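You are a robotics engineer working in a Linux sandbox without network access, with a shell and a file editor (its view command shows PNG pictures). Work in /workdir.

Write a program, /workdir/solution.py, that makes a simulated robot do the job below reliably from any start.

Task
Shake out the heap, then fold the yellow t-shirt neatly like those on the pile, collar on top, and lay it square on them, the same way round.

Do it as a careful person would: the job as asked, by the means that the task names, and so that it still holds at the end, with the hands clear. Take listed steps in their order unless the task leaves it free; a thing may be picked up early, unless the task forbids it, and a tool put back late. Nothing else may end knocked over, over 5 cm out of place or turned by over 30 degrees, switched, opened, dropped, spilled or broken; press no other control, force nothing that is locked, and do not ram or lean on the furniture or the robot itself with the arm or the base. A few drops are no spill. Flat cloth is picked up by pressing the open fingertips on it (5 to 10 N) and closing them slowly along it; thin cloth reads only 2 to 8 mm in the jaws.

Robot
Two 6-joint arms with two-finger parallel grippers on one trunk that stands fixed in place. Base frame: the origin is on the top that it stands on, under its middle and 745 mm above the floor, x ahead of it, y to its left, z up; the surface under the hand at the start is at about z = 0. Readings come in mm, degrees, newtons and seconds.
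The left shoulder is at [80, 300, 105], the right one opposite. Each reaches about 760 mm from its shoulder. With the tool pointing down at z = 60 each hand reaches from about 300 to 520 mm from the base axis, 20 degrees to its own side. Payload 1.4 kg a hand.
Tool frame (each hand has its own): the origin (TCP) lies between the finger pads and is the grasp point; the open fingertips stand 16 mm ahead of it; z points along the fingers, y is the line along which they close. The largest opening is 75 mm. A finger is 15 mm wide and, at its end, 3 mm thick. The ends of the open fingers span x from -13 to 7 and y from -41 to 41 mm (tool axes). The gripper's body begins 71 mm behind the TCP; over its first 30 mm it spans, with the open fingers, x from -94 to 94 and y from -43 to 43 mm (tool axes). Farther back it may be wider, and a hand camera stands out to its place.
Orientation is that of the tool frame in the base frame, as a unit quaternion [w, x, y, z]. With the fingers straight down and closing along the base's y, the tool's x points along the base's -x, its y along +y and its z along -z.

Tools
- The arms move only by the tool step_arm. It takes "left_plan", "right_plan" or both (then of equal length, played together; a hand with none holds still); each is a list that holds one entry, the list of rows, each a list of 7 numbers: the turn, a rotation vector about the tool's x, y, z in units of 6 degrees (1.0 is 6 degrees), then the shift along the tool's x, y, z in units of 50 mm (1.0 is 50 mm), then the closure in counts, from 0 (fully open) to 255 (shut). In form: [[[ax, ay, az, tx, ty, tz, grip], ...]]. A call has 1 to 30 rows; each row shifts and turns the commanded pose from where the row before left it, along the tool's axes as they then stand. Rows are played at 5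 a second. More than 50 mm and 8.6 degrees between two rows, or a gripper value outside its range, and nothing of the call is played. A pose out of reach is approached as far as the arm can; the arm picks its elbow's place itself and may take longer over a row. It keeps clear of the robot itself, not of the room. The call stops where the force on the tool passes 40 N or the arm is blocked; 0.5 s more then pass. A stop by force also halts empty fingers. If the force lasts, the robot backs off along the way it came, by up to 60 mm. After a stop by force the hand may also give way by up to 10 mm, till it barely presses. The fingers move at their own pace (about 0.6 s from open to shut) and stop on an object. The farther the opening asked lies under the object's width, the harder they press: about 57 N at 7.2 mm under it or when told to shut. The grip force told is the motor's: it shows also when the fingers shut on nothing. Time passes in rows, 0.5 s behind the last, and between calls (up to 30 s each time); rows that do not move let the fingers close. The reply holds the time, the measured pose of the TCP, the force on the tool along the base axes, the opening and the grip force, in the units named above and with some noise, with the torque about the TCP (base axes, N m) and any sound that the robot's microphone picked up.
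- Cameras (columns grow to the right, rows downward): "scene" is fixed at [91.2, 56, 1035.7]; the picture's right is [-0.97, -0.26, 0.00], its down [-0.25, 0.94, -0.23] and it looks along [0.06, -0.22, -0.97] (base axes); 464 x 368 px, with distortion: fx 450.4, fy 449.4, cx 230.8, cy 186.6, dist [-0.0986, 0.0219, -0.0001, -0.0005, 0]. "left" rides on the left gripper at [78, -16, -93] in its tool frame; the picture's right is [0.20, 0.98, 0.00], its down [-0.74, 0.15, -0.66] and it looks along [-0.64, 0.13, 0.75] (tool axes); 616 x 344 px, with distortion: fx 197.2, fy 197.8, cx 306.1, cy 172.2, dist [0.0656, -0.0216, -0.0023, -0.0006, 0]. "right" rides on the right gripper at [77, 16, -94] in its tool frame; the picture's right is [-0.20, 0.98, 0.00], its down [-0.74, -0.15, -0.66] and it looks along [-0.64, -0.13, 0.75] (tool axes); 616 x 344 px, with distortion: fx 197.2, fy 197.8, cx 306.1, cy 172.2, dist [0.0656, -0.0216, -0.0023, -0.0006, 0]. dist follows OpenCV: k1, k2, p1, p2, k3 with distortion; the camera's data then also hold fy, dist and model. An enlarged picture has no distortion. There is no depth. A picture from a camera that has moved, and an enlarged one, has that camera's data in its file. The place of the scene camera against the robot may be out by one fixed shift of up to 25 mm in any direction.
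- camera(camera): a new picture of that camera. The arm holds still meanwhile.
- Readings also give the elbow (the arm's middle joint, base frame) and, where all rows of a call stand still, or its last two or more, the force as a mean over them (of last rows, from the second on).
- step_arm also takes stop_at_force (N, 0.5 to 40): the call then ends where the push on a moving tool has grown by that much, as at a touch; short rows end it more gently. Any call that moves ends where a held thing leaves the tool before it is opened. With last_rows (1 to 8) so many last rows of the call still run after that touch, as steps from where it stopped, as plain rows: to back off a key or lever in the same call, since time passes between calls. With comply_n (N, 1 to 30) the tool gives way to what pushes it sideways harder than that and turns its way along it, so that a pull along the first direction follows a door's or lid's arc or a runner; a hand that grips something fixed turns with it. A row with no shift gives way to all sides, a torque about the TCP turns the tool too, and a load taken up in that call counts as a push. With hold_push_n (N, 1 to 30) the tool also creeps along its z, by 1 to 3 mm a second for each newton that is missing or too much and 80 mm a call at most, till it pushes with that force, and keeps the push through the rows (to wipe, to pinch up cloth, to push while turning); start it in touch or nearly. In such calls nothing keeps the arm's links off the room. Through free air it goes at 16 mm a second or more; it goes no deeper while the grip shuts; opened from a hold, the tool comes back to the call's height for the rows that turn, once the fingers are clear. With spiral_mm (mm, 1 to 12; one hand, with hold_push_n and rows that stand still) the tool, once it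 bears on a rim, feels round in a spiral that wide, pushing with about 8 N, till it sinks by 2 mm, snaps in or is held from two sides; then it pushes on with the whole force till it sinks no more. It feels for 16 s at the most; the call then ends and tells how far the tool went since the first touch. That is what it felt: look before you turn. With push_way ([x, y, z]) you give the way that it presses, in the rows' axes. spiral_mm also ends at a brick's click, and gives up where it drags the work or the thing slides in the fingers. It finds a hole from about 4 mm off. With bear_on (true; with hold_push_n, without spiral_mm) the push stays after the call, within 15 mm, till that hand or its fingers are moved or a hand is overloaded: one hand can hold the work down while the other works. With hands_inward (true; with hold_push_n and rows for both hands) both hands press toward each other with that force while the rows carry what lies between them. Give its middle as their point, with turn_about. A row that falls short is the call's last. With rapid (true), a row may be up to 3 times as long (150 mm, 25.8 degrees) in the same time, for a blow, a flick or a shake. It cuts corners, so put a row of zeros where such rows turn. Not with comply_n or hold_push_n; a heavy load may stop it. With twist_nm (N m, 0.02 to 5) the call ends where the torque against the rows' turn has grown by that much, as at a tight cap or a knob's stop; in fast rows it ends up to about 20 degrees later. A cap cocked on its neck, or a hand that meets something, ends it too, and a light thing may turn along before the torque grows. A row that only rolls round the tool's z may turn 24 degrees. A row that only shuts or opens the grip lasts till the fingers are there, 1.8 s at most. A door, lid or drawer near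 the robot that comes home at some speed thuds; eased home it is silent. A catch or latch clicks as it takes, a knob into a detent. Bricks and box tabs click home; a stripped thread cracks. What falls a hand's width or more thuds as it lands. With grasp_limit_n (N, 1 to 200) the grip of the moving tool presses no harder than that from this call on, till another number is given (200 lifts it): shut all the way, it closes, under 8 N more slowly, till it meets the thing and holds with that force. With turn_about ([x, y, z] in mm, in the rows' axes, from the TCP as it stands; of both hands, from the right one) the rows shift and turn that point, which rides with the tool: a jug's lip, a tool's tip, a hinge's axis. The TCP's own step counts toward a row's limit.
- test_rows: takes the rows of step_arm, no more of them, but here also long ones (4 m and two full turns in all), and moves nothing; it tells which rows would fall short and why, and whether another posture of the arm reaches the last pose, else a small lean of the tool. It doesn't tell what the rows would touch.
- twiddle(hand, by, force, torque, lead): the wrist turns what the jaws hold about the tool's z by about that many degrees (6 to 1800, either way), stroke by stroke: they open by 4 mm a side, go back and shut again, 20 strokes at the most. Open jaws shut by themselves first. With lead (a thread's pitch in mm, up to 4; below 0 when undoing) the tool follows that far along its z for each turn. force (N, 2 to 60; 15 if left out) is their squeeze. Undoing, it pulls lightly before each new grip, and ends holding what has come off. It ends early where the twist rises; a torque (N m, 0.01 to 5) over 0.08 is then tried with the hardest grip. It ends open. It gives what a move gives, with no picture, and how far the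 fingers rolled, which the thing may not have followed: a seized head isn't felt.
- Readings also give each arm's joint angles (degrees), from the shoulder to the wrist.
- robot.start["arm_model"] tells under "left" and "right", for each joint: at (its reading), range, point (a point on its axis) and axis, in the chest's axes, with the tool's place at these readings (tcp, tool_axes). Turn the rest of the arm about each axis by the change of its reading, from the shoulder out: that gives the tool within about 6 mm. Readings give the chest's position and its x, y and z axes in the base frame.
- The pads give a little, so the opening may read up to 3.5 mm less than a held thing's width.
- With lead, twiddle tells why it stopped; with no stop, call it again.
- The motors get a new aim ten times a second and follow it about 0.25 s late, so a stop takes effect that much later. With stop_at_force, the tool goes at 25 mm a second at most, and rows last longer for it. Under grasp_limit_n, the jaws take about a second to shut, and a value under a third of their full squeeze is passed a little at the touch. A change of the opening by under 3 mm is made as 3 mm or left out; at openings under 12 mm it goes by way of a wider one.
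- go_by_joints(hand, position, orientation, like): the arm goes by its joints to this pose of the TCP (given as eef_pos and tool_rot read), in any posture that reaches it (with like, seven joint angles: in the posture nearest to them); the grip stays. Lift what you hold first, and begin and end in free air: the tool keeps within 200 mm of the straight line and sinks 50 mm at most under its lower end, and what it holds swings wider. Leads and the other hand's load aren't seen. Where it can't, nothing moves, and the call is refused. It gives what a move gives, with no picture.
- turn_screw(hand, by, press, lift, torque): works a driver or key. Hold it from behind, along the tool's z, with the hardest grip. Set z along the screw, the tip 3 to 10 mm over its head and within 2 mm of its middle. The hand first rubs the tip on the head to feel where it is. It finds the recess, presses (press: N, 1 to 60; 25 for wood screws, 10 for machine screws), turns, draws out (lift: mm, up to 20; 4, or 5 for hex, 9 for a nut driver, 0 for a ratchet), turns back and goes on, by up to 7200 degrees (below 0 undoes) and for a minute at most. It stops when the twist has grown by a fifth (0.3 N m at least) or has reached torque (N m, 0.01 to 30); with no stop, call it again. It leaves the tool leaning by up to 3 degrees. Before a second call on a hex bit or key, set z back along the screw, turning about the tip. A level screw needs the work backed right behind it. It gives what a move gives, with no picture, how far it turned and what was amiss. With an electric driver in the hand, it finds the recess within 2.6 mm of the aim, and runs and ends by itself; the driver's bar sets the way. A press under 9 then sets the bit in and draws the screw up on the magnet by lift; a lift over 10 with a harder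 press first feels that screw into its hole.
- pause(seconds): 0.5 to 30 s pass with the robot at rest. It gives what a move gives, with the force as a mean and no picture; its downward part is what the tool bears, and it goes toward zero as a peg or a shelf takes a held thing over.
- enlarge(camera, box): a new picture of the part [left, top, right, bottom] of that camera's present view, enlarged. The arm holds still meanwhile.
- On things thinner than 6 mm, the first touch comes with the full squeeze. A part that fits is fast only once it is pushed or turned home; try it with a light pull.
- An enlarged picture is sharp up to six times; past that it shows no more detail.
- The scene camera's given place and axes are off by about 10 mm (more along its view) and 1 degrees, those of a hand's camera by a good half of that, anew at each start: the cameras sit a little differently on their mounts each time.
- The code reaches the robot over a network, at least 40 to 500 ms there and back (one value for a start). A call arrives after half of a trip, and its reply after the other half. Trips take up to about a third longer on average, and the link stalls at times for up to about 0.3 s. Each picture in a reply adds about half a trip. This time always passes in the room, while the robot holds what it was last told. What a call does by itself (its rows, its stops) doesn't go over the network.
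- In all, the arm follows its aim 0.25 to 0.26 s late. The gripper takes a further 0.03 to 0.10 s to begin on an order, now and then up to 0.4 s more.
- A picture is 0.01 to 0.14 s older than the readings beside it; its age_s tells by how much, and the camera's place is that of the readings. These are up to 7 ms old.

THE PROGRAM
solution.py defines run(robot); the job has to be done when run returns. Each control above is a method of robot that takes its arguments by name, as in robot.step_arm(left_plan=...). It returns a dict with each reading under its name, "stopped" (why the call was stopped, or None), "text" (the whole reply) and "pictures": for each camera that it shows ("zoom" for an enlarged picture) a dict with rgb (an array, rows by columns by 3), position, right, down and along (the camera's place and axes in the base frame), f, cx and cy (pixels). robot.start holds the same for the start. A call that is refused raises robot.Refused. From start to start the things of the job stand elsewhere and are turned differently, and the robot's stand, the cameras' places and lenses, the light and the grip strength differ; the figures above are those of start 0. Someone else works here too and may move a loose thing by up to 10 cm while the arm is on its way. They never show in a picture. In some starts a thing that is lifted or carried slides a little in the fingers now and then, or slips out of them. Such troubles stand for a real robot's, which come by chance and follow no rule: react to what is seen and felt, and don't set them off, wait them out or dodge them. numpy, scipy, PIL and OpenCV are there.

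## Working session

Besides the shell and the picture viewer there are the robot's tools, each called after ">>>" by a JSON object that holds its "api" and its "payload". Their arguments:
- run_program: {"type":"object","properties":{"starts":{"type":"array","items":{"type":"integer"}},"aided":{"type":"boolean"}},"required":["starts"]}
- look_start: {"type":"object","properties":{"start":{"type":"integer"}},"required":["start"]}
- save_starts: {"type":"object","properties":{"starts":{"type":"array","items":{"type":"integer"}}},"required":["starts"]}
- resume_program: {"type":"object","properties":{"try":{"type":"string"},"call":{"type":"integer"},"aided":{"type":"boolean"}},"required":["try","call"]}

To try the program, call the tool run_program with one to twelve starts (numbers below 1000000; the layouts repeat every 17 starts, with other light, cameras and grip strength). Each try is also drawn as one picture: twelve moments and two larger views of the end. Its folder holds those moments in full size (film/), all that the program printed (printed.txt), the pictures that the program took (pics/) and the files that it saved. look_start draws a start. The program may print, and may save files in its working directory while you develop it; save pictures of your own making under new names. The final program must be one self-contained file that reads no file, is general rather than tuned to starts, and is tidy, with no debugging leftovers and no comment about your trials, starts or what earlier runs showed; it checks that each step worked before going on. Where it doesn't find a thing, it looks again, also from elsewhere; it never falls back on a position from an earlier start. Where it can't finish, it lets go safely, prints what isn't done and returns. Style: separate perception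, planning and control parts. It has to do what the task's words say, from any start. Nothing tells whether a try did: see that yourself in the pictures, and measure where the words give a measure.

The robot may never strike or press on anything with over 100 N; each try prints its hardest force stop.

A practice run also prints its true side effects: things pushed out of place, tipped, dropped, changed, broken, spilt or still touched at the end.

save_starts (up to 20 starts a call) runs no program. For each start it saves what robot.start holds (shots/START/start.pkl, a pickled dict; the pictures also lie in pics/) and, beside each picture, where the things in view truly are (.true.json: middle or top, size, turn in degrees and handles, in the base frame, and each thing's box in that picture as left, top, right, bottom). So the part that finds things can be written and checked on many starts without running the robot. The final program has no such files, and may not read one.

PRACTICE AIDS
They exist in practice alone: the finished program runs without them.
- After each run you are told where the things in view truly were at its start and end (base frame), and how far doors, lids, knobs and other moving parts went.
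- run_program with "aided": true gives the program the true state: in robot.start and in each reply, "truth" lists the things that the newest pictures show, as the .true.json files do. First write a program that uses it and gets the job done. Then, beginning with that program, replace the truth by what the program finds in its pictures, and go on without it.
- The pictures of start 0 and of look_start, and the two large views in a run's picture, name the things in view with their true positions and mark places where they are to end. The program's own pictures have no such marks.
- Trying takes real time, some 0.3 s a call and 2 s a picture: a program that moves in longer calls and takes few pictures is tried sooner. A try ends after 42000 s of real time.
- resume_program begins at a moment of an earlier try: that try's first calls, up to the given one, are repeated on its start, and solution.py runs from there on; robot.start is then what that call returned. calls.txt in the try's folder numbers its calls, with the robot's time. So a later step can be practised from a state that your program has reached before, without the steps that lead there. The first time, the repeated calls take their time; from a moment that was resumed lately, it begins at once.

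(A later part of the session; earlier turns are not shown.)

```bash
cd /workdir; cat src/i_plans.py
```

```text
from c_reach import *
from g_shirt import *
# =============================================================================
# Planning: grips, and the courses along which the cloth is carried
# =============================================================================
# A move is (grip, course); a course lists the fingertips' x, y and z and how far the cloth has been turned.

CORNER_INSET, OVERHANG, STROKE_ROOM, RELEASE_LEAN, TAUT = 15.0, 15.0, 25.0, 45.0, 13.0
# Ways to hold the folded shirt, best first: the hands' span, and how far the hand may turn on the side that was folded first
# and on the other. A hand that pinches aslant shifts the two halves against each other.
HOLDS = ((135, 9, 9), (144, 9, 9), (144, 27, 0), (144, 18, 9), (144, 27, 9), (135, 27, 18), (135, 45, 45), (150, 45, 45), (120, 45, 45))
# Row by row as the fingers shut, the shares that are left of a grip's opening, sweep and roll.
CLOSING = np.array([(1, 1, 1), (0.85, 0.6, 0.4), (0.62, 0.35, 0.2), (0.4, 0.15, 0.05), (0.18, 0.03, 0), (0, 0.01, 0), (0, 0, 0)])
ARC = np.array([(0.08, 0.3), (0.3, 0.62), (0.5, 0.7), (0.7, 0.6), (0.92, 0.22), (1.0, 0.0)])


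class Bite(NamedTuple):
    """How far in an edge is gripped, how far the hand dips for it, and the least that its layers read in the jaws."""
    depth: float
    dip: float
    gap: float


HEM, FLANK, PACKET = Bite(26, 1.5, 1.7), Bite(22, 2.0, 1.3), Bite(37, 8.5, 4.5)
DOUBLE_HEM, DOUBLE_FLANK = Bite(34, 6.0, 2.9), Bite(30, 4.5, 2.9)


class Grip:
    """A pinch whose fingertips come down on both sides of `point` and meet there."""
    sweep, dip, roll, skid, gap = 0.0, 0.0, 0.0, 0.0, EMPTY_GAP

    def __init__(self, point, outward, opening=42.0, slack=(-45, 45), z=0.0):
        self.point, self.outward, self.opening, self.slack, self.z = np.asarray(point, float), unit(outward), opening, slack, z

    def spins(self, hand):
        heading = bearing(self.point - foot(hand))
        return [heading + wrap(bearing(self.outward) + quarter - heading) for quarter in (90, -90)]

    def sense(self, spin):
        return np.sign(direction(spin + 90) @ self.outward)

    def choices(self, cell, hand, spin):
        sense = self.sense(spin)
        return cell.choices(hand, at_height(self.point, self.z), spin, self.slack, [-sense * (self.dip + self.roll)],
                            stroke=(sense * self.sweep, sense * self.roll))

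    def widening(self, closed):
        """How much farther the fingers must open to pass the edge when the pinch ends in this pose."""
        return obliquity(closed[3] - bearing(self.outward) - 90) if self.sweep else 1.0

    def width(self, closed):
        return min(self.opening * self.widening(closed), OPEN)

    def closing(self, closed, more_dip=0.0):
        """The poses from where the open fingers come down to where they are shut."""
        sense, sweep = self.sense(closed[3]), self.sweep * self.widening(closed)
        cants = (self.dip + more_dip + self.roll * (1 - CLOSING[:, 2:])) / self.widening(closed)
        poses = stroked(np.tile(closed, (len(CLOSING), 1)), sense * sweep * CLOSING[:, 1:2], sense * (self.dip + self.roll - cants))
        poses[:, :2] -= self.skid * (closed[4:] @ direction(closed[3])) * direction(closed[3])
        return poses + sweep * np.radians(cants[0]) * CLOSING[:, :1] * UP


class Scoop(Grip):
    """A grip that takes all layers at an edge: one finger holds them down, the other sweeps in along the table.

    The hand dips towards the sweeping finger, and rolls farther that way as friction bends the wrist back.
    """
    roll, run_up = 6.0, 11.0

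    def __init__(self, edge, outward, bite, slack=(-36, 36)):
        super().__init__(edge - bite.depth * unit(outward), outward, bite.depth + self.run_up, slack)
        self.sweep, self.dip, self.gap = self.opening / 2, bite.dip, bite.gap


class SlantScoop(Scoop):
    """A scoop that meets its edge aslant, and so must allow for the mm that the fingertips skid for each degree of tilt."""
    run_up, skid = 17.0, 0.25


def by_hand(grips):
    return dict(zip(SIDE, sorted(grips, key=lambda grip: -grip.point[1])))


def tip_grips(cloth, skirt, askew):
    """Pairs of grips at the tips of the outline, the likeliest to be the cuffs first.

    On a heap those are the outermost sharp tips, other than the collar, which juts out most boldly. A shirt that was held
    `askew`, by a cuff and the opposite corner of the hem, lies with its other cuff farthest ahead.
    """
    tips = cloth.tips(45)
    if len(tips) < 2:
        raise Setback("the shirt shows no tips to hold it by")
    sharp = np.array([point for point, _, _ in tips[:max(sum(share < 0.345 for _, _, share in tips), 2)]])
    doubt = 40 * (np.linalg.norm(sharp - (cloth.tips(70) or tips)[0][0], axis=1) < 70)
    wanted = sharp[[(sharp[:, 1] - doubt).argmax(), (sharp[:, 1] + doubt).argmin()]]
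    if skirt:
        wanted = skirt.place(CUFF * [[1, 1], [1, -1]])
    elif askew:
        far = max((point for point, _, _ in tips), key=lambda point: point[0])
        wanted = [far, max(wanted, key=lambda point: np.linalg.norm(point - far))]
    pairs = [pair for pair in itertools.combinations(tips, 2) if np.linalg.norm(pair[0][0] - pair[1][0]) > 120]
    pairs.sort(key=lambda pair: cdist(wanted, [pair[0][0], pair[1][0]]).min(1).sum())
    return [by_hand(Grip(point - 11 * outward, outward) for point, outward, _ in pair) for pair in pairs[:5]]


def corner_grip(cloth, frame, side, slack):
    """A grip at a corner of the hem; `slack` is how far the hand may turn towards and away from the flank."""
    corner, down, aside = frame.place([0, side * HALF_WIDTH]), frame.way([-1, 0]), frame.way([0, side])
    near = [tip for tip, _, _ in cloth.tips(25) if np.linalg.norm(tip - corner) < 28]
    corner = near[0] if near else cloth.edge(corner, unit(down + aside))
    flank = cloth.edge(corner - 22 * down, aside, 3.0)
    return Scoop(cloth.edge(flank - 12 * aside, down, 3.0), down, HEM, side * np.array(slack))


def hem_grips(cloth, frame, slack):
    return dict(zip(SIDE, (corner_grip(cloth, frame, side, slack) for side in ((1, -1) if abs(frame.heading) < 120 else (-1, 1)))))


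def flank_grips(cloth, frame, side):
    """Grips at both ends of a flank: at the hem and under the sleeve."""
    outward = frame.way([0, side])
    edge = cloth.edge(frame.place([225, side * HALF_WIDTH]), outward, 4.0, 30.0)
    return corner_grip(cloth, frame, side, (45, -45)), Scoop(edge, outward, HEM, (-45, 45))


def fold_line_grips(cloth, frame, side, inset):
    """Grips at the hem and at the shoulder, on the line along which that side is folded."""
    up = frame.way([1, 0])
    hem = cloth.edge(frame.place([0, side * HEM_FOLD]), -up, 3.0)
    shoulder = cloth.edge(frame.place([407, side * (SIDE_FOLD - 4)]), up, 3.0)
    return Scoop(hem, -up, HEM._replace(depth=21)), Grip(shoulder - inset * up, frame.way([-0.35, side]))


def fold_edge_grips(cloth, frame, side, slack):
    """Grips at both ends of a side's fold; the hands may turn by `slack`."""
    outward, hem = frame.way([0, side]), frame.local(cloth.edge(frame.place([0, side * (HEM_FOLD - 20)]), frame.way([-1, 0])))[0]
    edges = [cloth.edge(frame.place([u, side * fold_line(u)]), outward, 5.0, 30.0) for u in (hem + 13, 380)]
    return by_hand(Scoop(edge, outward, DOUBLE_FLANK, (-slack, slack)) for edge in edges)


def crosswise(frame):
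    return abs(frame.heading) > 45


def fold_over(grip, target, z):
    """The move that carries a grip over the line halfway to its target."""
    share, rise = ARC.T[:, :, None]
    way = target - grip.point
    return grip, np.hstack([grip.point + share * way, rise * np.linalg.norm(way) / 2 + grip.z + share * (z - grip.z), 0 * share])


def side_fold(cloth, frame, side):
    """The moves that fold in what lies beyond one side's fold line, at the sleeve and nearest to the hem."""
    (u, v), outward, moves = (frame.local(cloth.outline) * [1, side]).T, frame.way([0, side]), []
    beyond = v - fold_line(u)
    for upper in (True, False):
        zone = u > CROSS_FOLD + 15 if upper else u < CROSS_FOLD - 45
        overhang = beyond[zone].max(initial=0)
        if overhang > OVERHANG + 5 * (not upper):
            tip = u[zone & (beyond > overhang - min(40, 0.4 * overhang))]
            at = min((tip.min() + tip.max()) / 2, np.inf if upper else tip.min() + 22)
            edge = cloth.edge(frame.place([at, side * (fold_line(at) + overhang)]), outward)
            grip = Scoop(edge, outward, FLANK._replace(depth=np.clip(0.35 * overhang, FLANK.depth, 27)))
            held = frame.local(grip.point)
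            wider, ahead = (-3, 0) if not upper else (-1, 15) if crosswise(frame) else (5, -13)
            line = min(fold_line(at) + wider, side * held[1] - 14)
            moves.append(fold_over(grip, frame.place([held[0] + ahead, 2 * side * line - held[1]]), 13.0))
    return moves


def flanks(cloth, frame, u):
    """The v of both edges of a shirt whose sides are folded in."""
    edges = frame.local([cloth.edge(frame.place([u, side * fold_line(u)]), frame.way([0, side])) for side in (1, -1)])
    return np.clip(abs(edges[:, 1]), fold_line(u) - 8, fold_line(u) + 14) * [1, -1]


def end_grip(frame, edge, bite, slack):
    """A grip on one side of the folded shirt's lower end; the hand may turn by `slack` to make room for the other."""
    return Scoop(edge, frame.way([-1, 0]), bite, np.sign(frame.local(edge)[1]) * np.array([27, -slack]))


def flank_grip(cloth, frame, side):
    """A grip near the hem that sweeps in aslant over the folded flank."""
    edge = cloth.edge(frame.place([22, side * HEM_FOLD]), frame.way([0, side]), 4.0, 30.0)
    return SlantScoop(edge, frame.way([-1, side]), DOUBLE_FLANK, side * np.array([9, -18]))


def cross_folds(cloth, frame, first):
    """Pairs of moves that lay the hem over to the shoulders and draw it taut, the best for the shirt's heading first.

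    They aim towards the side that was folded `first`, since the hem springs towards the other one, whose flap lies loose.
    """
    places = flanks(cloth, frame, 35.0) - [CORNER_INSET, -CORNER_INSET]
    at_hem = [end_grip(frame, cloth.edge(frame.place([0, v]), frame.way([-1, 0])), DOUBLE_HEM, 63) for v in places]
    options = [(at_hem, 425.0, 6.0), ([flank_grip(cloth, frame, side) for side in (1, -1)], 412.0, 13.0)]
    options[1] = options[1][:2] + (V.get('aside', 13.0),)  # DEV
    for grips, hem, aside in options[::-1 if crosswise(frame) else 1]:
        held = frame.local([grip.point for grip in grips])
        half = np.ptp(held[:, 1]) / 2 + 4
        yield [fold_over(grip, frame.place([hem - u, side * half + first * aside]), 17.0)
               for grip, u, side in zip(grips, held[:, 0], (1, -1))]


def stacking(cloth, frame, first, pile, hold):
    """The moves that lift the folded shirt by its fold and lay it on the pile, its other face up."""
    span, *slacks = hold
    middle, places = flanks(cloth, frame, CROSS_FOLD + 45).mean(), (first * span / 2, -first * span / 2)
    fold = frame.local([cloth.edge(frame.place([CROSS_FOLD, middle + v]), frame.way([-1, 0])) for v in places])[:, 0].mean()
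    held, turn = fold + PACKET.depth, wrap(pile.heading + 180 - frame.heading)
    drop, end = LENGTH - held, held + (CROSS_FOLD - fold) / 2 - 9
    lift = [(*frame.place([held + ahead, middle]), z, 0) for ahead, z in ((8, 35), (55, 125), (80, PILE_TOP + drop + 12))]
    lay = [(*pile.place([end + ahead, 0]), PILE_TOP + z, turn)
           for ahead, z in ((drop + 30, drop + 12), (drop + 26, drop - 38), (0.63 * drop, 0.52 * drop), (50, 50), (0, 18))]
    course = np.vstack([lift, np.linspace(lift[-1], lay[0], 5)[1:-1], lay])
    spreads = np.r_[1.0, np.full(len(course) - 1, 1 + TAUT / span)]
    aside = np.pad(spreads * direction(frame.heading + course[:, 3] + 90), ((0, 2), (0, 0))).T
    return [(end_grip(frame, frame.place([fold, middle + v]), PACKET, slack), course + v * aside) for v, slack in zip(places, slacks)]


def sequence(*stages):
    return {hand: [stage[hand] for stage in stages] for hand in stages[0]}


def pinches(cell, now, grips):
    """For each way round of the hands, the poses in which they can make their grips, as (cost, poses), cheapest first."""
    ways = [[(hand, grip.choices(cell, hand, spin)) for spin in grip.spins(hand)] for hand, grip in grips.items()]
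    return [cell.matches(dict(choices), now) for choices in itertools.product(*ways)]


def approach(cell, now, poses, height=135.0):
    """Legs that bring the hands to a little above these poses."""
    for rise in (60, 40):
        up = cell.rows({**now, **poses}, {hand: [p + rise * UP] for hand, p in poses.items()}, (), 80, 20)
        legs = up and cell.route(now, {hand: up[hand][-1] for hand in poses}, height)
        if legs:
            return legs
    raise NoWay(f"no clear path for the {' and '.join(poses)} hand")


def along_course(hand, closed, end, course):
    """Poses along a course, changing evenly from the one at the pinch to the one at its end."""
    travel = np.cumsum(np.linalg.norm(np.diff(np.vstack([closed[:3], course[:, :3]]), axis=0), axis=1))
    total, poses = course[-1, 3], []
    for (*point, turn), share in zip(course[:-1], travel / travel[-1]):
        heading = bearing(point[:2] - foot(hand))
        spin = (1 - share) * (closed[3] + turn) + share * (end[3] + turn - total)
        lean = (1 - share) * turned(closed[4:], turn) + share * turned(end[4:], turn - total)
        poses.append([*point, np.clip(spin, heading - 104, heading + 104), *lean])
    return np.vstack([on_tips(poses), end])


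def leaving(held, way, opening, climb):
    """The poses of a hand that has opened towards one side, has stroked on that way, climbing, and has risen."""
    closing = tool_axes(held)[:, 1]
    ahead = np.r_[np.sign(closing[:2] @ way) * closing[:2], np.zeros(4)]
    return held + opening * (np.c_[[0.5, 0.96, 1.08]] * ahead + abs(closing[2]) / 2 * UP) + np.c_[[1 + climb / 2, 1.5 + climb, 46]] * UP


def corrected(path, grip, course, held):
    """A path that ends where the cloth belongs which is really held, rather than the grip's point."""
    miss, way = np.clip(held - grip.point, -11, 11), unit(course[0, :2] - grip.point)
    shift = np.linspace(miss, turned(miss - 2 * (miss @ way) * way, course[-1, 3]), len(path))
    return path + np.pad(shift, ((0, 0), (0, 4)))


def landings(cell, hand, grip, closed, course):
    """The choices of poses in which to let go at the end of a course: the mirror image of the pinch is best."""
    *tip, turn = course[-1]
    back = unit(grip.point - course[0, :2])
    sense, skew = grip.sense(closed[3]), round(2 * wrap(closed[3] - bearing(back) - 90, 180))
    lean = closed[4:] + (RELEASE_LEAN - closed[4:] @ back) * back
    return cell.choices(hand, np.array(tip), closed[3] + turn - skew, (min(skew, 0) - 27, max(skew, 0) + 27),
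                        sense * np.array([48, 34, 18, 0, -18, -36]), turned(lean, turn), (-sense * STROKE_ROOM, 0.0))


def carries(cell, now, moves, pace):
< truncated lines 277-350 >
...side, self.top
        shakes = [self.aloft(far + 10, z) for z in (high - 85, high + 5) * lay.shakes]
        for shaking, (more, inward) in itertools.product((shakes, []) if shakes else ([],), LAY_SHIFTS):
            x, stages = lay.x + more, []
            for ahead, z in ((620, np.clip(lay.length + 35, 400, high)), (620, lay.length + 14), (620 - lay.sweep, lay.length - 18),
                             (min(x + 200, 770 - lay.sweep - 0.85 * lay.length), 158), (x + 55, 42), (x, 4)):
                y = lay.y - inward + (ahead - x) * np.tan(np.radians(lay.slant))
                y = max(y, side * self.aside()) if z > 295 else y
                stages.append(self.pair([ahead, side * y], z, side * lay.slant))
            paths = self.cell.rows(now, sequence(*shaking, *stages), (), [120] * len(shaking) + [25, 40, 35] + [lay.pace] * 3, 24)
            if paths:
                return paths
        raise Setback("no way to lay the shirt down")


def draping(cell, now, hands):
    """Paths that lower hanging cloth over the middle of the table; a single hand draws it out towards its own side."""
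    ways = [[(x, None, z), (380, None, 60)] for x, z in ((480, 255), (410, 145))] + [[(430, None, 120)]]
    if len(hands) == 1:
        ways = [[(400, 60, top), (360, -110, top), (340, 120, 130), (340, 250, 6)] for top in (300, 220, 150)] + ways
    for way in ways:
        keys = {hand: [holding(hand, np.array([x, now[hand][1] if y is None else y * SIDE[hand]]), z, now[hand][3],
                               SIDE[hand] != cell.open_side) for x, y, z in way] for hand in hands}
        paths = cell.rows(now, keys, (), 60, 20)
        if paths:
            return paths
    raise NoWay("no way to lay the shirt down")


def lifts(cell, now, grips, widest):
    """Ways to hold the cloth up by two grips, best first, as (grips, poses at the pinch, paths, hang)."""
    between = grips["left"].point - grips["right"].point
    middle, turn = grips["left"].point - between / 2, wrap(90 - bearing(between))
    options = []
    for found in pinches(cell, now, grips):
        ranked = []
        for cost, closed in found:
            spins = {hand: np.clip(closed[hand][3] + turn, -35 * side - 85, -35 * side + 85) for hand, side in SIDE.items()}
            ranked.append((cost + sum(((spins[hand] - closed[hand][3] - turn) / 60)**2 for hand in SIDE), closed, spins))
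        options += sorted(ranked, key=lambda option: option[0])[:25:8]
    for _, closed, spins in sorted(options, key=lambda option: option[0])[:8]:
        raised = {hand: p + 55 * UP for hand, p in closed.items()}
        for top, (x, z) in itertools.product(HANG_TOPS, ((480, 255), (410, 145))):
            hang = Hang(cell, max(np.linalg.norm(between) + (-15 if widest else 10), 180), spins, top)
            places = np.linspace([*middle, 55, -turn], [x, middle[1] / 2, z, -turn / 3], 2 + int(abs(turn) / 40))[1:]
            stages = [hang.pair(place[:2], *place[2:]) for place in places]
            paths = cell.rows(closed, sequence(raised, *stages, hang.aloft(535, 330), hang.aloft(*top, widest)), (), 85, 22)
            if paths:
                yield grips, closed, paths, hang


# =============================================================================
# Planning: poses for looking and for being seen
# =============================================================================

PILE_RADIUS = 150.0


def park_pose(hand):
    return pose([450.0, 310.0 * SIDE[hand]], 120.0, 0.0, 68.0)


def showing_pose(cell, hand, tip, lean_bearing, camera, other):
    """A pose that shows the fingertips to the camera past the gripper's body, or None."""
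    heading = bearing(tip[:2] - foot(hand))
    grid = np.array([(heading + spin, heading + way, size) for spin in range(-90, 91, 30) for way in range(-160, 161, 20)
                     for size in range(30, 81, 8)])
    poses = on_tips(np.c_[np.tile(tip, (len(grid), 1)), grid[:, 0], (grid[:, 2] * direction(grid[:, 1])).T])
    sight = np.einsum("nij,i->nj", tool_axes(poses), unit(camera - tip))
    clear = np.degrees(np.arccos(-sight[:, 2])) > np.where(sight[:, 0] < -0.2, 62, 50)
    lowest = (cell.obstacle(hand, poses)[0][:, 3:8, 2] - BALL_RADII[3:8]).min(1)
    fine = clear & (lowest > tip[2] + 25) & (cell.strain(hand, poses, other) < 0.5)
    fine &= cell.strain(hand, poses - 65 * UP, other) < 0.5
    cost = grid[:, 2] / 20 + abs(grid[:, 1] - heading - lean_bearing) / 50 + abs(grid[:, 0] - heading) / 120
    return poses[fine][cost[fine].argmin()] if fine.any() else None


def camera_angles(cell, hand, poses, points):
    """For each pose, the lines from the hand's camera to the points, and how far down and aside they lie in its view."""
    sights = points - cell.obstacle(hand, poses)[0][:, None, CAMERA_BALL]
    x, y, z = np.moveaxis(sights @ tool_axes(poses), -1, 0)
    return sights, np.degrees(np.arctan2(0.2 * SIDE[hand] * y - x, z)), np.degrees(np.arctan2(abs(y), np.hypot(x, z)))


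def viewing_poses(cell, hand, point, radius, other):
    """Poses in which the hand's camera has a circle in view beyond the fingertips, the steepest view first."""
    heading = bearing(point - foot(hand))
    grid = np.reshape(np.meshgrid(range(-150, 101, 50), range(-150, 151, 50), (170, 230, 290, 350), range(-90, 91, 45),
                                  range(0, 61, 15), range(-30, 31, 15)), (6, -1)).T
    poses = np.c_[point + turned(grid[:, :2], heading), grid[:, 2], heading + grid[:, 3], turned(grid[:, 4:], heading)]
    poses = poses[cell.strain(hand, poses, other) < 0.2]
    sights, down, aside = camera_angles(cell, hand, poses, at_height(point + radius * direction(np.arange(0, 360, 45)).T, PILE_TOP))
    beyond = np.maximum.reduce([2 * (2 - down), down - 42, aside - 44, 0 * down]).max(1)
    middle = sights.mean(1)
    return poses[np.argsort(np.hypot(*middle[:, :2].T) / -middle[:, 2] + beyond / 8)][:30:3]


def survey_poses(cell, hand, now, points, outward, count):
    """A tour of poses, as unlike as can be, from which the hand's camera looks down on a corner of the shirt's edge."""
    poses = np.random.default_rng(0).uniform([130, -220, 80, -105, -45, -45], [570, 360, 190, 105, 45, 45], (8000, 6))
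    poses[:, 1] *= SIDE[hand]
    poses[:, 3] += np.degrees(np.arctan2(*(poses[:, :2] - foot(hand)).T[::-1]))
    poses = poses[cell.strain(hand, poses, cell.obstacle(OTHER[hand], now[OTHER[hand]])) == 0]
    sights, down, aside = camera_angles(cell, hand, poses, points)
    shown = (down > 2) & (down < np.where(aside > 28, 75, 35)) & (aside < 52)
    shown &= np.linalg.norm(sights, axis=-1) < -2.2 * sights[..., 2]
    worth = np.linalg.eigvalsh(np.einsum("np,pi,pj->nij", shown, outward[:, :2], outward[:, :2])) @ [1.0, 0.1]
    poses = poses[np.argsort(-worth)[:np.clip((worth > 12).sum(), 60, 300)]]
    angles = joint_angles(hand, poses[:, :3], tool_axes(poses))[0]
    apart, chosen, tour = cdist(angles, angles), [0], [0]
    while len(chosen) < count:
        chosen.append(apart[chosen].min(0).argmax())
    while len(tour) < count:
        tour.append(min(set(chosen) - set(tour), key=apart[tour[-1]].item))
    return poses[tour]


# =============================================================================
# Planning: sliding the pile
# =============================================================================

BOARD, GYRATION = np.array([270.0, 220.0]), 115.0
STAND_OFF, PUSH_CANTS, PUSH_LENGTH, PUSH_LAG = 35.0, (24.0, 17.0, 10.0), 190.0, 8.0


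def pile_places(cloth, frame, pile):
    """Places beside the folded shirt to which the pile could be slid, best first; it is turned to spare the hands some turning."""
    side = np.sign(pile.place(FOLDED_MIDDLE)[1] - cloth.centre[1])
    square = pile.heading - wrap(pile.heading, 180)
    heading = pile.heading + np.clip(square + np.clip(wrap(frame.heading + 180 - square) / 4 - 4, -20, 20) - pile.heading, -24, 24)
    corners = FOLDED_MIDDLE + BOARD / 2 * [[1, 1], [1, -1], [-1, 1], [-1, -1]]
    for turn, ahead, room in itertools.product((0, 15, -15), (0, 30, -30), (15, 50)):
        x = 390 + 25 * direction(heading)[0] + ahead
        breadth = abs(Frame([x, 0], heading + turn, FOLDED_MIDDLE).place(corners)[:, 1]).max()
        yield Frame([x, side * ((cloth.outline[:, 1] * side).max() + breadth + room)], heading + turn, FOLDED_MIDDLE)


def clearing(cloth, pile, side):
    """Moves to choose from that draw a shirt off the pile, which stands on that side; none if it lies clear of the board."""
    points = np.argwhere(cloth.inside[::15, ::15] > 14) * 15 + MAP_ORIGIN
    beyond = (abs(pile.local(points) - FOLDED_MIDDLE) - BOARD / 2).max(1)
    if not (beyond < 10).any():
        return []
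    on_top = sorted(points[beyond < -45], key=lambda point: -side * point[1])[:24:6]
    beside = points[beyond > 45][np.argsort(beyond[beyond > 45])][:24:6]
    grips = [Grip(point, (0, side), slack=(-90, 90), z=z) for part, z in ((on_top, PILE_TOP + 6), (beside, 0.0)) for point in part]
    y = np.clip(pile.place(FOLDED_MIDDLE)[1] - side * 400, -220, 220)
    return [[fold_over(grip, np.array([340, y]), 40.0)] for grip in grips]


def slide_corner(start, goal):
    """Where the pile's middle turns on its way round the front of the arm's foot."""
    ends = [frame.place(FOLDED_MIDDLE) for frame in (start, goal)]
    outer = max(ends, key=lambda point: abs(point[1]))
    return np.array([np.clip(290.0, outer[0], max(ends[0][0], ends[1][0])), outer[1]])


def gliding(cell, hand, tips, spins, cants):
    """Poses that take the fingertips through these points, one pose a row, in the easiest of several ways.

    Each way has its own list of spins, one for each point, and its own cant.
    """
    options = []
    for way, cant in zip(spins, cants):
        found = [cell.choices(hand, tip, spin, cants=[cant]) for tip, spin in zip(tips, way)]
        if all(len(poses) for poses, _ in found):
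            options.append((sum(costs[0] for _, costs in found), np.array([poses[0, 0] for poses, _ in found])))
    if not options:
        raise NoWay("no way to slide the pile")
    keys = min(options, key=lambda option: option[0])[1]
    rows = np.r_[0, np.cumsum(spacing({hand: keys}, 15.0, 5.0) + 1e-6)]
    ticks = np.r_[0.0, 0.08, 0.16, 0.28, 0.5, np.linspace(min(1, rows[-1]), rows[-1], 1 + int(rows[-1]))]
    return resample(keys, np.interp(ticks, rows, range(len(keys))))


def dragging(cell, hand, start, goal):
    """Poses that press on the pile's middle and take it from one frame to another."""
    first, corner, last = start.place(FOLDED_MIDDLE), slide_corner(start, goal), goal.place(FOLDED_MIDDLE)
    travel = np.r_[0, np.cumsum(np.linalg.norm(np.diff([first, corner, last], axis=0), axis=1) + 1e-6)]
    shares = np.linspace(0, 1, 2 + int(travel[-1] / 45))
    points = resample(np.array([first, corner, last]), np.interp(shares * travel[-1], travel, range(3)))
    spins = bearing(points.mean(0) - foot(hand)) + np.c_[-60:61:30] + (shares - 0.5) * wrap(goal.heading - start.heading)
    return gliding(cell, hand, at_height(points, PILE_TOP), spins, np.zeros(5))


def heading_after(heading, lever, shift):
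    """The board's heading once a fingertip at that lever from its middle has pushed it by `shift`."""
    for _ in range(12):
        heading += np.degrees(turned(lever, heading + 90) @ shift / 12 / (GYRATION**2 + lever @ lever))
    return heading


def passes_foot(start, goal):
    """Whether the board keeps off the plate of the arm's foot on the straight way between two frames."""
    first, last = start.place(FOLDED_MIDDLE), goal.place(FOLDED_MIDDLE)
    corners = [(96.0, y * np.sign(last[1])) for y in (200, 300, 400)]
    frames = [Frame(first + share * (last - first), start.heading + share * wrap(goal.heading - start.heading))
              for share in np.linspace(0, 0.9, 19)]
    room = [(abs(frame.local(corners)) - BOARD / 2).max(1).min() for frame in frames]
    return min(room) > min(22, room[0] - 2)


def waypoint(pile, home):
    """The frame to which the pile is pushed next: its home, or a place ahead of that on the way round the arm's foot.

    On that way the board is turned so that the edge which is pushed faces where it goes. The aim is a little short of
    home, since the hands cannot push the board back from far ahead.
    """
    here, there = pile.place(FOLDED_MIDDLE), home.place(FOLDED_MIDDLE)
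    if abs(here[1]) > abs(there[1]) - 40 or passes_foot(pile, home):
        return Frame(there - [8, 0], home.heading, FOLDED_MIDDLE)
    places = there + np.c_[30:260:10] * [1, 0]
    goals = [Frame(place, home.heading + np.clip(wrap(bearing(place - here) - 90 - home.heading, 180), -17, 17), FOLDED_MIDDLE)
             for place in places]
    return next((goal for goal in goals if passes_foot(pile, goal)), goals[-1])


def push_strokes(pile, target):
    """Pushes on the board's edge towards a frame, best first, as the fingertips' points and headings, and the frame reached."""
    way = pile.local(target.place(FOLDED_MIDDLE)) - FOLDED_MIDDLE
    nearest = 90 * round(bearing(way) / 90)
    for side, slant in itertools.product((nearest, nearest + 90 * np.sign(bearing(way) - nearest)), (25, 10)):
        inward, course = direction(side), direction(np.clip(bearing(way), side - slant, side + slant))
        length = way @ course / max(np.ceil(way @ course / PUSH_LENGTH), 1)
        if unit(way) @ course < 0.65:
            continue
        middle, turn = pile.place(FOLDED_MIDDLE + length * course), np.clip(wrap(target.heading - pile.heading), -length / 9, length / 9)
        goal, edge = Frame(middle, pile.heading + turn, FOLDED_MIDDLE), abs(BOARD @ direction(side + 90)) / 2 - 32
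        contacts = FOLDED_MIDDLE - inward * BOARD / 2 + np.c_[-edge:edge:5] * direction(side + 90)
        ends = [heading_after(pile.heading, contact - FOLDED_MIDDLE, goal.place(contact) - pile.place(contact)) for contact in contacts]
        errors = abs(np.array(ends) - goal.heading)
        for k in np.argsort(errors)[:(errors < errors.min() + 14).sum():3]:
            end = Frame(middle, ends[k], FOLDED_MIDDLE)
            stroke = np.linspace(pile.place(contacts[k]), end.place(contacts[k] + PUSH_LAG * inward), 4)
            yield (np.vstack([pile.place(contacts[k] - STAND_OFF * inward), stroke]),
                   side + np.r_[pile.heading, np.linspace(pile.heading, end.heading, 4)], end)


def pushing(cell, hands, strokes):
    """The first push that a hand can make with its fingertips ahead of its body, as (hand, poses, direction, frame reached)."""
    for (points, headings, end), cant, hand in itertools.product(strokes, PUSH_CANTS, hands):
        arm = bearing(points.mean(0) - foot(hand))
        spins = [headings - headings[2] + arm + wrap(headings[2] + quarter - arm) for quarter in (-90, 90)]
        with contextlib.suppress(NoWay):
            return hand, gliding(cell, hand, at_height(points, 0.0), spins, (cant, -cant)), direction(headings[-1]), end
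    raise NoWay("no way to push the pile")
```

```bash
cd /workdir; sed -n 274,352p src/i_plans.py
```

```text
def carries(cell, now, moves, pace):
    """Ways to make one move, or two at once, best first, as (grips, poses at the pinch, paths, courses) by hand."""
    options = []
    for hands in itertools.permutations(SIDE, len(moves)):
        grips, courses = (dict(zip(hands, part)) for part in zip(*moves))
        for found in pinches(cell, now, grips):
            for cost, closed in found[:21:20]:
                choices = {hand: landings(cell, hand, grips[hand], closed[hand], courses[hand]) for hand in hands}
                options += [(cost + more, grips, courses, closed, end) for more, end in cell.matches(choices, now)[:1]]
    for cost, grips, courses, closed, end in sorted(options, key=lambda option: option[0])[:4]:
        keys = {hand: along_course(hand, closed[hand], end[hand], courses[hand]) for hand in grips}
        paths = cell.rows({**now, **closed}, keys, [-1], pace, 15)
        cell.last_cost = cost  # DEV
        if paths:
            yield grips, closed, paths, courses


# =============================================================================
# Planning: holding the shirt up and laying it out
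# =============================================================================

HANG_TOPS = ((565.0, 455.0), (600.0, 428.0))
LAY_SHIFTS = ((0, 0), (15, 0), (15, 15), (30, 15), (50, 25), (80, 35))


class Lay(NamedTuple):
    """How cloth that hangs `length` from the hands is laid out; y and slant count towards the pile's side."""
    length: float
    x: float
    y: float
    stroke: float
    slant: float = 0.0
    shakes: int = 0
    sweep: float = 50.0
    pace: float = 55.0
    widest: float = 0.0


BY_CUFFS = Lay(280, 220, 20, stroke=120, shakes=2, pace=70, widest=490)
BY_HEM = Lay(400, 175, 0, stroke=170, slant=5.0)
BY_FLANK = Lay(330, 200, 10, stroke=170)
BY_FOLD_LINE = Lay(222, 243, 8, stroke=150, sweep=180)
BY_FOLD = Lay(200, 248, 10, stroke=170, sweep=190)


def holding(hand, xy, z, spin, under_shelf):
    """A pose for holding cloth: the higher and farther out it is, the more the tool leans."""
    heading, radius = bearing(xy - foot(hand)), np.linalg.norm(xy - foot(hand))
    lean = np.interp(z, [0, 140, 330, 460], [np.interp(radius, [160, 280, 520, 650], [-12, 16, 16, 45]), 45, 85, 100])
    if under_shelf:
        heading = np.interp(z, [200, 400], [heading, SIDE[hand] * np.interp(xy[1] * SIDE[hand], [-50, 120], [-15, 20])])
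    roll = np.interp(z, [100, 350], [100, 70 if under_shelf else 103])
    return on_tips([*xy, z, heading + np.clip(spin - heading, -roll, roll), *(lean * direction(heading))])


class Hang:
    """Both hands holding the cloth, their fingertips `span` apart; `top` is the x and z to which they raise it."""

    def __init__(self, cell, span, spins, top):
        self.cell, self.span, self.spins, self.top = cell, span, spins, top

    def pair(self, middle, z, turn=0.0):
        return {hand: holding(hand, middle + side * self.span / 2 * direction(90 + turn), z, self.spins[hand] + turn,
                              side != self.cell.open_side) for hand, side in SIDE.items()}

    def aside(self, widest=0.0):
        """The y of the hands' middle that keeps them from under the shelf."""
        return self.cell.open_side * max(widest / 2 - 118, self.span / 2 - 110)

    def aloft(self, x, z, widest=0.0):
        return self.pair([x, self.aside(widest)], z)

    def laying(self, now, lay):
        """Paths that shake the cloth, lower its edge to the table, and lay it out by drawing the hands back."""
        side, (far, high) = self.cell.open_side, self.top
        shakes = [self.aloft(far + 10, z) for z in (high - 85, high + 5) * lay.shakes]
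        for shaking, (more, inward) in itertools.product((shakes, []) if shakes else ([],), LAY_SHIFTS):
```

```bash
cd /workdir; cat src/j_job.py
```

```text
from h_moves import *
# =============================================================================
# The job
# =============================================================================

PACKET_TOP = PILE_TOP + 28.0
SURVEY_FIT, FLAT_FIT, FOLDED_FIT = 0.8, 0.62, 0.45
EDGE_TOLERANCE, SIZE_TOLERANCE, ATTEMPTS = 33.0, 38.0, 2


class Job:
    def __init__(self, robot):
        self.station = Station(robot)
        self.handler = Handler(self.station)
        self.arms, self.cell = self.station.arms, self.station.cell
        self.cloth = self.shape = self.frame = self.fit = None
        self.pile_hand = self.home = self.pile = None
        self.top, self.surveys, self.first_side = (pink, PILE_TOP), [9, 7], 0.0

    def prepare(self):
        self.pile_hand, glimpsed = self.station.spot_pile()
        self.cell.open_side = SIDE[self.pile_hand]
        area, centre = patch_in(self.station.view_from_above(self.pile_hand, glimpsed), *self.top)
        place = centre if area else glimpsed
        self.station.robot.note('pile at', glimpsed, area, centre)  # DEV
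        self.station.calibrate(place)
        self.pile = self.find_pile(place)

    def locate(self, shape, guess, shift=80, turn=25):
        """Looks at the shirt, which should have this shape, and tells how well it has."""
        self.cloth, self.shape = self.station.look(15.0 if shape is FOLDED else 4.0), shape
        self.frame, self.fit = match(self.cloth, shape, guess, shift, turn)
        self.station.robot.show(None, self.cloth.rgb, [], [self.cloth.outline, self.frame.place(shape)])  # DEV
        self.station.robot.note('located', self.station.robot.name, self.frame.origin, round(self.frame.heading, 1), round(self.fit, 2), self.cloth.area)  # DEV
        return self.fit

    def stage(self, number, name):  # DEV
        self.station.robot.stage, self.station.robot.name, self.station.robot.probing = number, name, bool(number)  # DEV
# DEV
    @staticmethod
    def check(fine, trouble):
        if not fine:
            raise Untidy(trouble)

    def insist(self, step, *arguments):
        """Takes a step; where the fingers miss the cloth, looks again and repeats it."""
        for _ in range(3):
            try:
                return step(*arguments)
            except Missed as trouble:
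                self.station.robot.note('Missed', trouble)  # DEV
                if self.frame:
                    self.locate(self.shape, self.frame, 110, 15)
        return step(*arguments)

    def hang_by_tips(self, skirt, askew):
        self.cloth, self.frame = self.station.look(), None
        self.station.robot.show('heap', self.cloth.rgb, [grip.point for grip in tip_grips(self.cloth, skirt, askew)[0].values()])  # DEV
        self.handler.shake_out(tip_grips(self.cloth, skirt, askew), self.cloth, BY_CUFFS)
        return self.locate(pattern(end=295), Frame([480, 45 * self.cell.open_side], 180))

    def hang_by_hem(self):
        self.handler.shake_out([hem_grips(self.cloth, self.frame, slack) for slack in ((9, -27), (54, -63))], self.cloth, BY_HEM)
        return self.locate(pattern(), Frame([155, 0], BY_HEM.slant * self.cell.open_side))

    def hang_by_flank(self):
        side, hands = self.cell.open_side, (self.pile_hand, OTHER[self.pile_hand])
        self.handler.shake_out([dict(zip(hands, flank_grips(self.cloth, self.frame, side)))], self.cloth, BY_FLANK)
        self.locate(SKIRT, Frame([340, 120 * side], -90 * side))

    def survey(self):
        if self.surveys and match(self.cloth, SKIRT, self.frame, 0, 0)[1] > SURVEY_FIT:
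            self.station.survey(self.cloth, self.frame, self.surveys.pop(0))
            self.locate(self.shape, self.frame, 30, 5)

    def spread_out(self):
        """Shakes the shirt out by its tips until its hem shows, and then by the hem until all of it lies flat.

        The hands cannot turn the folded shirt right round, so the way that the pile faces decides which face has to be up now.
        """
        askew, face_up = False, abs(self.pile.heading) < 90
        flips = V.get('flips', 0)  # DEV
        for _ in range(10):
            if _ >= V.get('hangs', 10): break  # DEV
            skirt = self.frame and find_skirt(self.cloth, self.frame)
            try:
                if skirt:
                    self.shape, self.frame = SKIRT, skirt
                    self.survey()
                    self.stage('1', 'hem')  # DEV
                    with contextlib.suppress(NoWay, Missed):
                        if self.insist(self.hang_by_hem) > FLAT_FIT and abs(self.frame.heading) < 12:
                            if flips: flips -= 1; self.stage('', 'flank'); self.insist(self.hang_by_flank); continue  # DEV
                            if (self.cloth.flower is not None) == face_up:
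                                return self.survey()
                            self.stage('', 'flank')  # DEV
                            self.insist(self.hang_by_flank)
                        continue
                self.stage('', 'cuff')  # DEV
                self.insist(self.hang_by_tips, skirt, askew)
                askew = True
            except Slipped:
                self.station.robot.note('Slipped')  # DEV
                self.frame, askew = None, False
        raise Setback("the shirt does not come to lie flat")

    def hang_by_side(self, folded):
        """Lays the shirt out face down, hanging from the line of its first fold, or from that fold if it is there."""
        side, hands = self.cell.open_side, (self.pile_hand, OTHER[self.pile_hand])
        if folded:
            self.handler.shake_out([fold_edge_grips(self.cloth, self.frame, -side, slack) for slack in (18, 36)], self.cloth, BY_FOLD)
        else:
            self.handler.shake_out([dict(zip(hands, fold_line_grips(self.cloth, self.frame, side, inset)))
                                    for inset in (15, 24, 35, 50)], self.cloth, BY_FOLD_LINE)
        return self.locate(without_corner(pattern([-side]), side), Frame([312, 212 * side], -90 * side))

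    def turn_over(self):
        self.stage('2', 'sidehang')  # DEV
        for number in range(4):
            self.check(self.insist(self.hang_by_side, number > 0) > FOLDED_FIT, "the shirt did not land flat when it was turned over")
            self.stage(f'2{"abcd"[number]}', 'rehang')  # DEV
            if number < V.get('rehang', 0): continue  # DEV
            if lies_spread(self.cloth, self.frame, self.cell.open_side) and 288 < self.frame.origin[0] < 332:
                return

    def fold_side(self, side, shape):
        """Folds in what sticks out on one side, with both hands at once if they can, and looks for the shape that gives."""
        moves = side_fold(self.cloth, self.frame, side)
        if not moves:
            return
        try:
            self.handler.carry([moves], self.cloth, 40.0, gently=True)
        except NoWay:
            self.station.robot.note('one by one')  # DEV
            for move in moves:
                self.handler.carry([[move]], self.cloth, 40.0, gently=True)
        self.locate(shape, self.frame, 20, 5)

    def fold_sides(self):
        """Folds both sides over the back; a shirt that lies face up is turned over with the first of them."""
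        side = self.first_side = self.cell.open_side * (1 if self.cloth.flower is None else -1)
        if self.cloth.flower is None:
            self.stage('2', 'side')  # DEV
            self.insist(self.fold_side, side, without_fold(side))
        else:
            self.turn_over()
        self.stage('3', 'side')  # DEV
        self.insist(self.fold_side, -side, STRIP)
        self.stage('', 'tuck')  # DEV
        for loose in (side, -side):
            with contextlib.suppress(NoWay, Missed):
                self.insist(self.fold_side, loose, STRIP)
        self.check(self.fit > FOLDED_FIT, "the sides are not folded in straight")

    def fold_across(self):
        self.handler.carry(cross_folds(self.cloth, self.frame, self.first_side), self.cloth)
        self.check(self.locate(FOLDED, self.frame, 40, 10) > FOLDED_FIT, "the hem did not come to lie on the shoulders")
        self.station.robot.note('packet', np.ptp(self.frame.local(self.cloth.outline), axis=0))  # DEV

    def see_top(self, place):
        colour, z = self.top
        return self.station.look_at_pile(self.pile_hand, place, colour, z - 6)

    def find_pile(self, place):
        """The frame of the pile that stands near a place."""
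        for _ in range(3):
            top = self.see_top(place)
            if np.linalg.norm(top.centre - place) < 30:
                break
            place = top.centre
        pile, fit = folded_frame(top, self.pile)
        self.station.robot.show('pile', top.rgb, [top.flower], [top.outline, pile.place(PILED)])  # DEV
        self.station.robot.note('pile', pile.place(FOLDED_MIDDLE), round(pile.heading, 1), round(fit, 2), top.area, pile.local(top.flower), self.station.robot.things())  # DEV
        return pile

    def way_onto(self, pile):
        """Moves by which the hands can lay the shirt on a pile that stands there, or None."""
        self.cell.pile = pile
        options = (stacking(self.cloth, self.frame, self.first_side, pile, hold) for hold in HOLDS)
        options = (stacking(self.cloth, self.frame, self.first_side, pile, hold) for hold in HOLDS if hold not in V.get('skip', ()))  # DEV
        return next((moves for moves in options if any(carries(self.cell, self.arms.now, moves, 45.0))), None)

    def off_home(self):
        """How far the pile stands from where it belongs."""
        return np.linalg.norm(self.pile.place(FOLDED_MIDDLE) - self.home.place(FOLDED_MIDDLE)) if self.home else 0.0

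    def slide_pile(self, goal):
        self.cell.pile = None
        path, self.pile = dragging(self.cell, self.pile_hand, self.pile, goal), goal
        self.pile = self.find_pile(self.handler.drag(self.pile_hand, path))

    def fetch_pile(self):
        """Slides the pile to where both hands reach it."""
        self.pile = self.find_pile(self.pile.place(FOLDED_MIDDLE))
        self.home = self.home or self.pile
        for goal in itertools.islice(filter(self.way_onto, pile_places(self.cloth, self.frame, self.pile)), 3):
            self.station.robot.note('goal', goal.place(FOLDED_MIDDLE), goal.heading)  # DEV
            self.slide_pile(goal)
            if self.way_onto(self.pile):
                return
        raise NoWay("there is no place where both hands reach the pile")

    def lay_on(self):
        self.check(self.fit > FOLDED_FIT, "the folded shirt has come apart")
        moves = self.way_onto(self.pile)
        if not moves:
            raise NoWay("the hands cannot take the shirt to the pile")
        self.handler.carry([moves], self.cloth)
        self.top = (yellow, PACKET_TOP)

    def inspect(self):
        """Whether the shirt lies face up and square on the pile."""
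        top = self.see_top(self.pile.place(FOLDED_MIDDLE))
        self.station.robot.show('top', top.rgb, [], [top.outline, self.pile.place(PILED)])  # DEV
        self.station.robot.note('margins', margins(top, self.pile), top.flower is not None and self.pile.local(top.flower), self.station.robot.things())  # DEV
        self.station.robot.close_ups(self)  # DEV
        beyond = margins(top, self.pile)
        return top.flower is not None and abs(beyond).max() < EDGE_TOLERANCE and abs(beyond[:2] + beyond[2:]).max() < SIZE_TOLERANCE

    def return_pile(self):
        """Pushes the board back to its place stroke by stroke, and looks after each where the top shirt has got to."""
        self.cell.pile = None
        outline = self.pile.local(self.see_top(self.pile.place(FOLDED_MIDDLE)).outline[::8])
        for _ in range(9):
            if self.off_home() < 22:
                break
            try:
                *push, guess = pushing(self.cell, (self.pile_hand, OTHER[self.pile_hand]),
                                       push_strokes(self.pile, waypoint(self.pile, self.home)))
            except NoWay:
                self.station.robot.trace()  # DEV
                break
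            self.handler.push(*push)
            self.pile = guess
            top = self.see_top(guess.place(FOLDED_MIDDLE))
            seen, fit = match(top, outline, Frame(top.centre, guess.heading, outline.mean(0)), 20, 30)
            if fit > FLAT_FIT or np.linalg.norm(top.centre - guess.place(outline.mean(0))) > 90:
                self.pile = seen
            self.station.robot.show('back', top.rgb, [], [top.outline, self.pile.place(outline)])  # DEV
            self.station.robot.note('back', guess.place(FOLDED_MIDDLE), round(guess.heading), '->', self.pile.place(FOLDED_MIDDLE), round(self.pile.heading), round(fit, 2), self.station.robot.things())  # DEV
        self.station.robot.close_ups(self, 'home')  # DEV
        if self.off_home() > 40 or abs(wrap(self.pile.heading - self.home.heading)) > 25:
            raise Setback("the pile is not quite back in its place")

    def attempt(self):
        self.spread_out()
        self.fold_sides()
        self.stage('4', 'half')  # DEV
        self.insist(self.fold_across)
        self.fetch_pile()
        self.stage('5', 'half')  # DEV
        self.insist(self.lay_on)
        self.check(self.inspect(), "the shirt does not lie square on the pile")

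    def clear_pile(self):
        """Draws the yellow shirt off the pile."""
        self.cell.pile, self.top, place = self.pile, (yellow, PILE_TOP), self.pile.place(FOLDED_MIDDLE)
        for _ in range(6):
            cloth = self.see_top(place)
            self.station.robot.show('clear', cloth.rgb, [], [cloth.outline, self.pile.place(PILED)])  # DEV
            options = clearing(cloth, self.pile, self.cell.open_side)
            if not options:
                break
            with contextlib.suppress(Missed):
                self.handler.carry(options, cloth)
        self.top = (pink, PILE_TOP)
        self.pile = self.find_pile(place)

    def start_over(self):
        """Leaves the shirt on the table, and the pile out of the way."""
        self.handler.put_down()
        self.frame = None
        self.stage('', 'over')  # DEV
        if self.off_home() > 40:
            self.clear_pile()
            self.slide_pile(self.home)
        self.cell.pile = None

    def do(self):
        self.prepare()
        for attempts_left in reversed(range(ATTEMPTS)):
            try:
                return self.attempt()
            except Setback as trouble:
                self.station.robot.note('Setback', trouble)  # DEV
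                self.station.robot.trace()  # DEV
                if V.get('once'): raise  # DEV
                if not attempts_left:
                    raise
                print(f"Starting over: {trouble}.")
            self.start_over()

    def tidy_up(self):
        self.handler.put_down()
        if V.get('stay'): return  # DEV
        if self.off_home() > 22:
            self.return_pile()


def run(robot):
    job, troubles = Job(robot), []
    robot.job(job)  # DEV
    for part in (job.do, job.tidy_up, job.station.withdraw):
        try:
            part()
        except (Setback, robot.Refused) as trouble:
            robot.trace()  # DEV
            troubles.append(str(trouble))
    print(f"Not done: {'; '.join(troubles)}." if troubles else "The shirt lies folded on the pile.")
```

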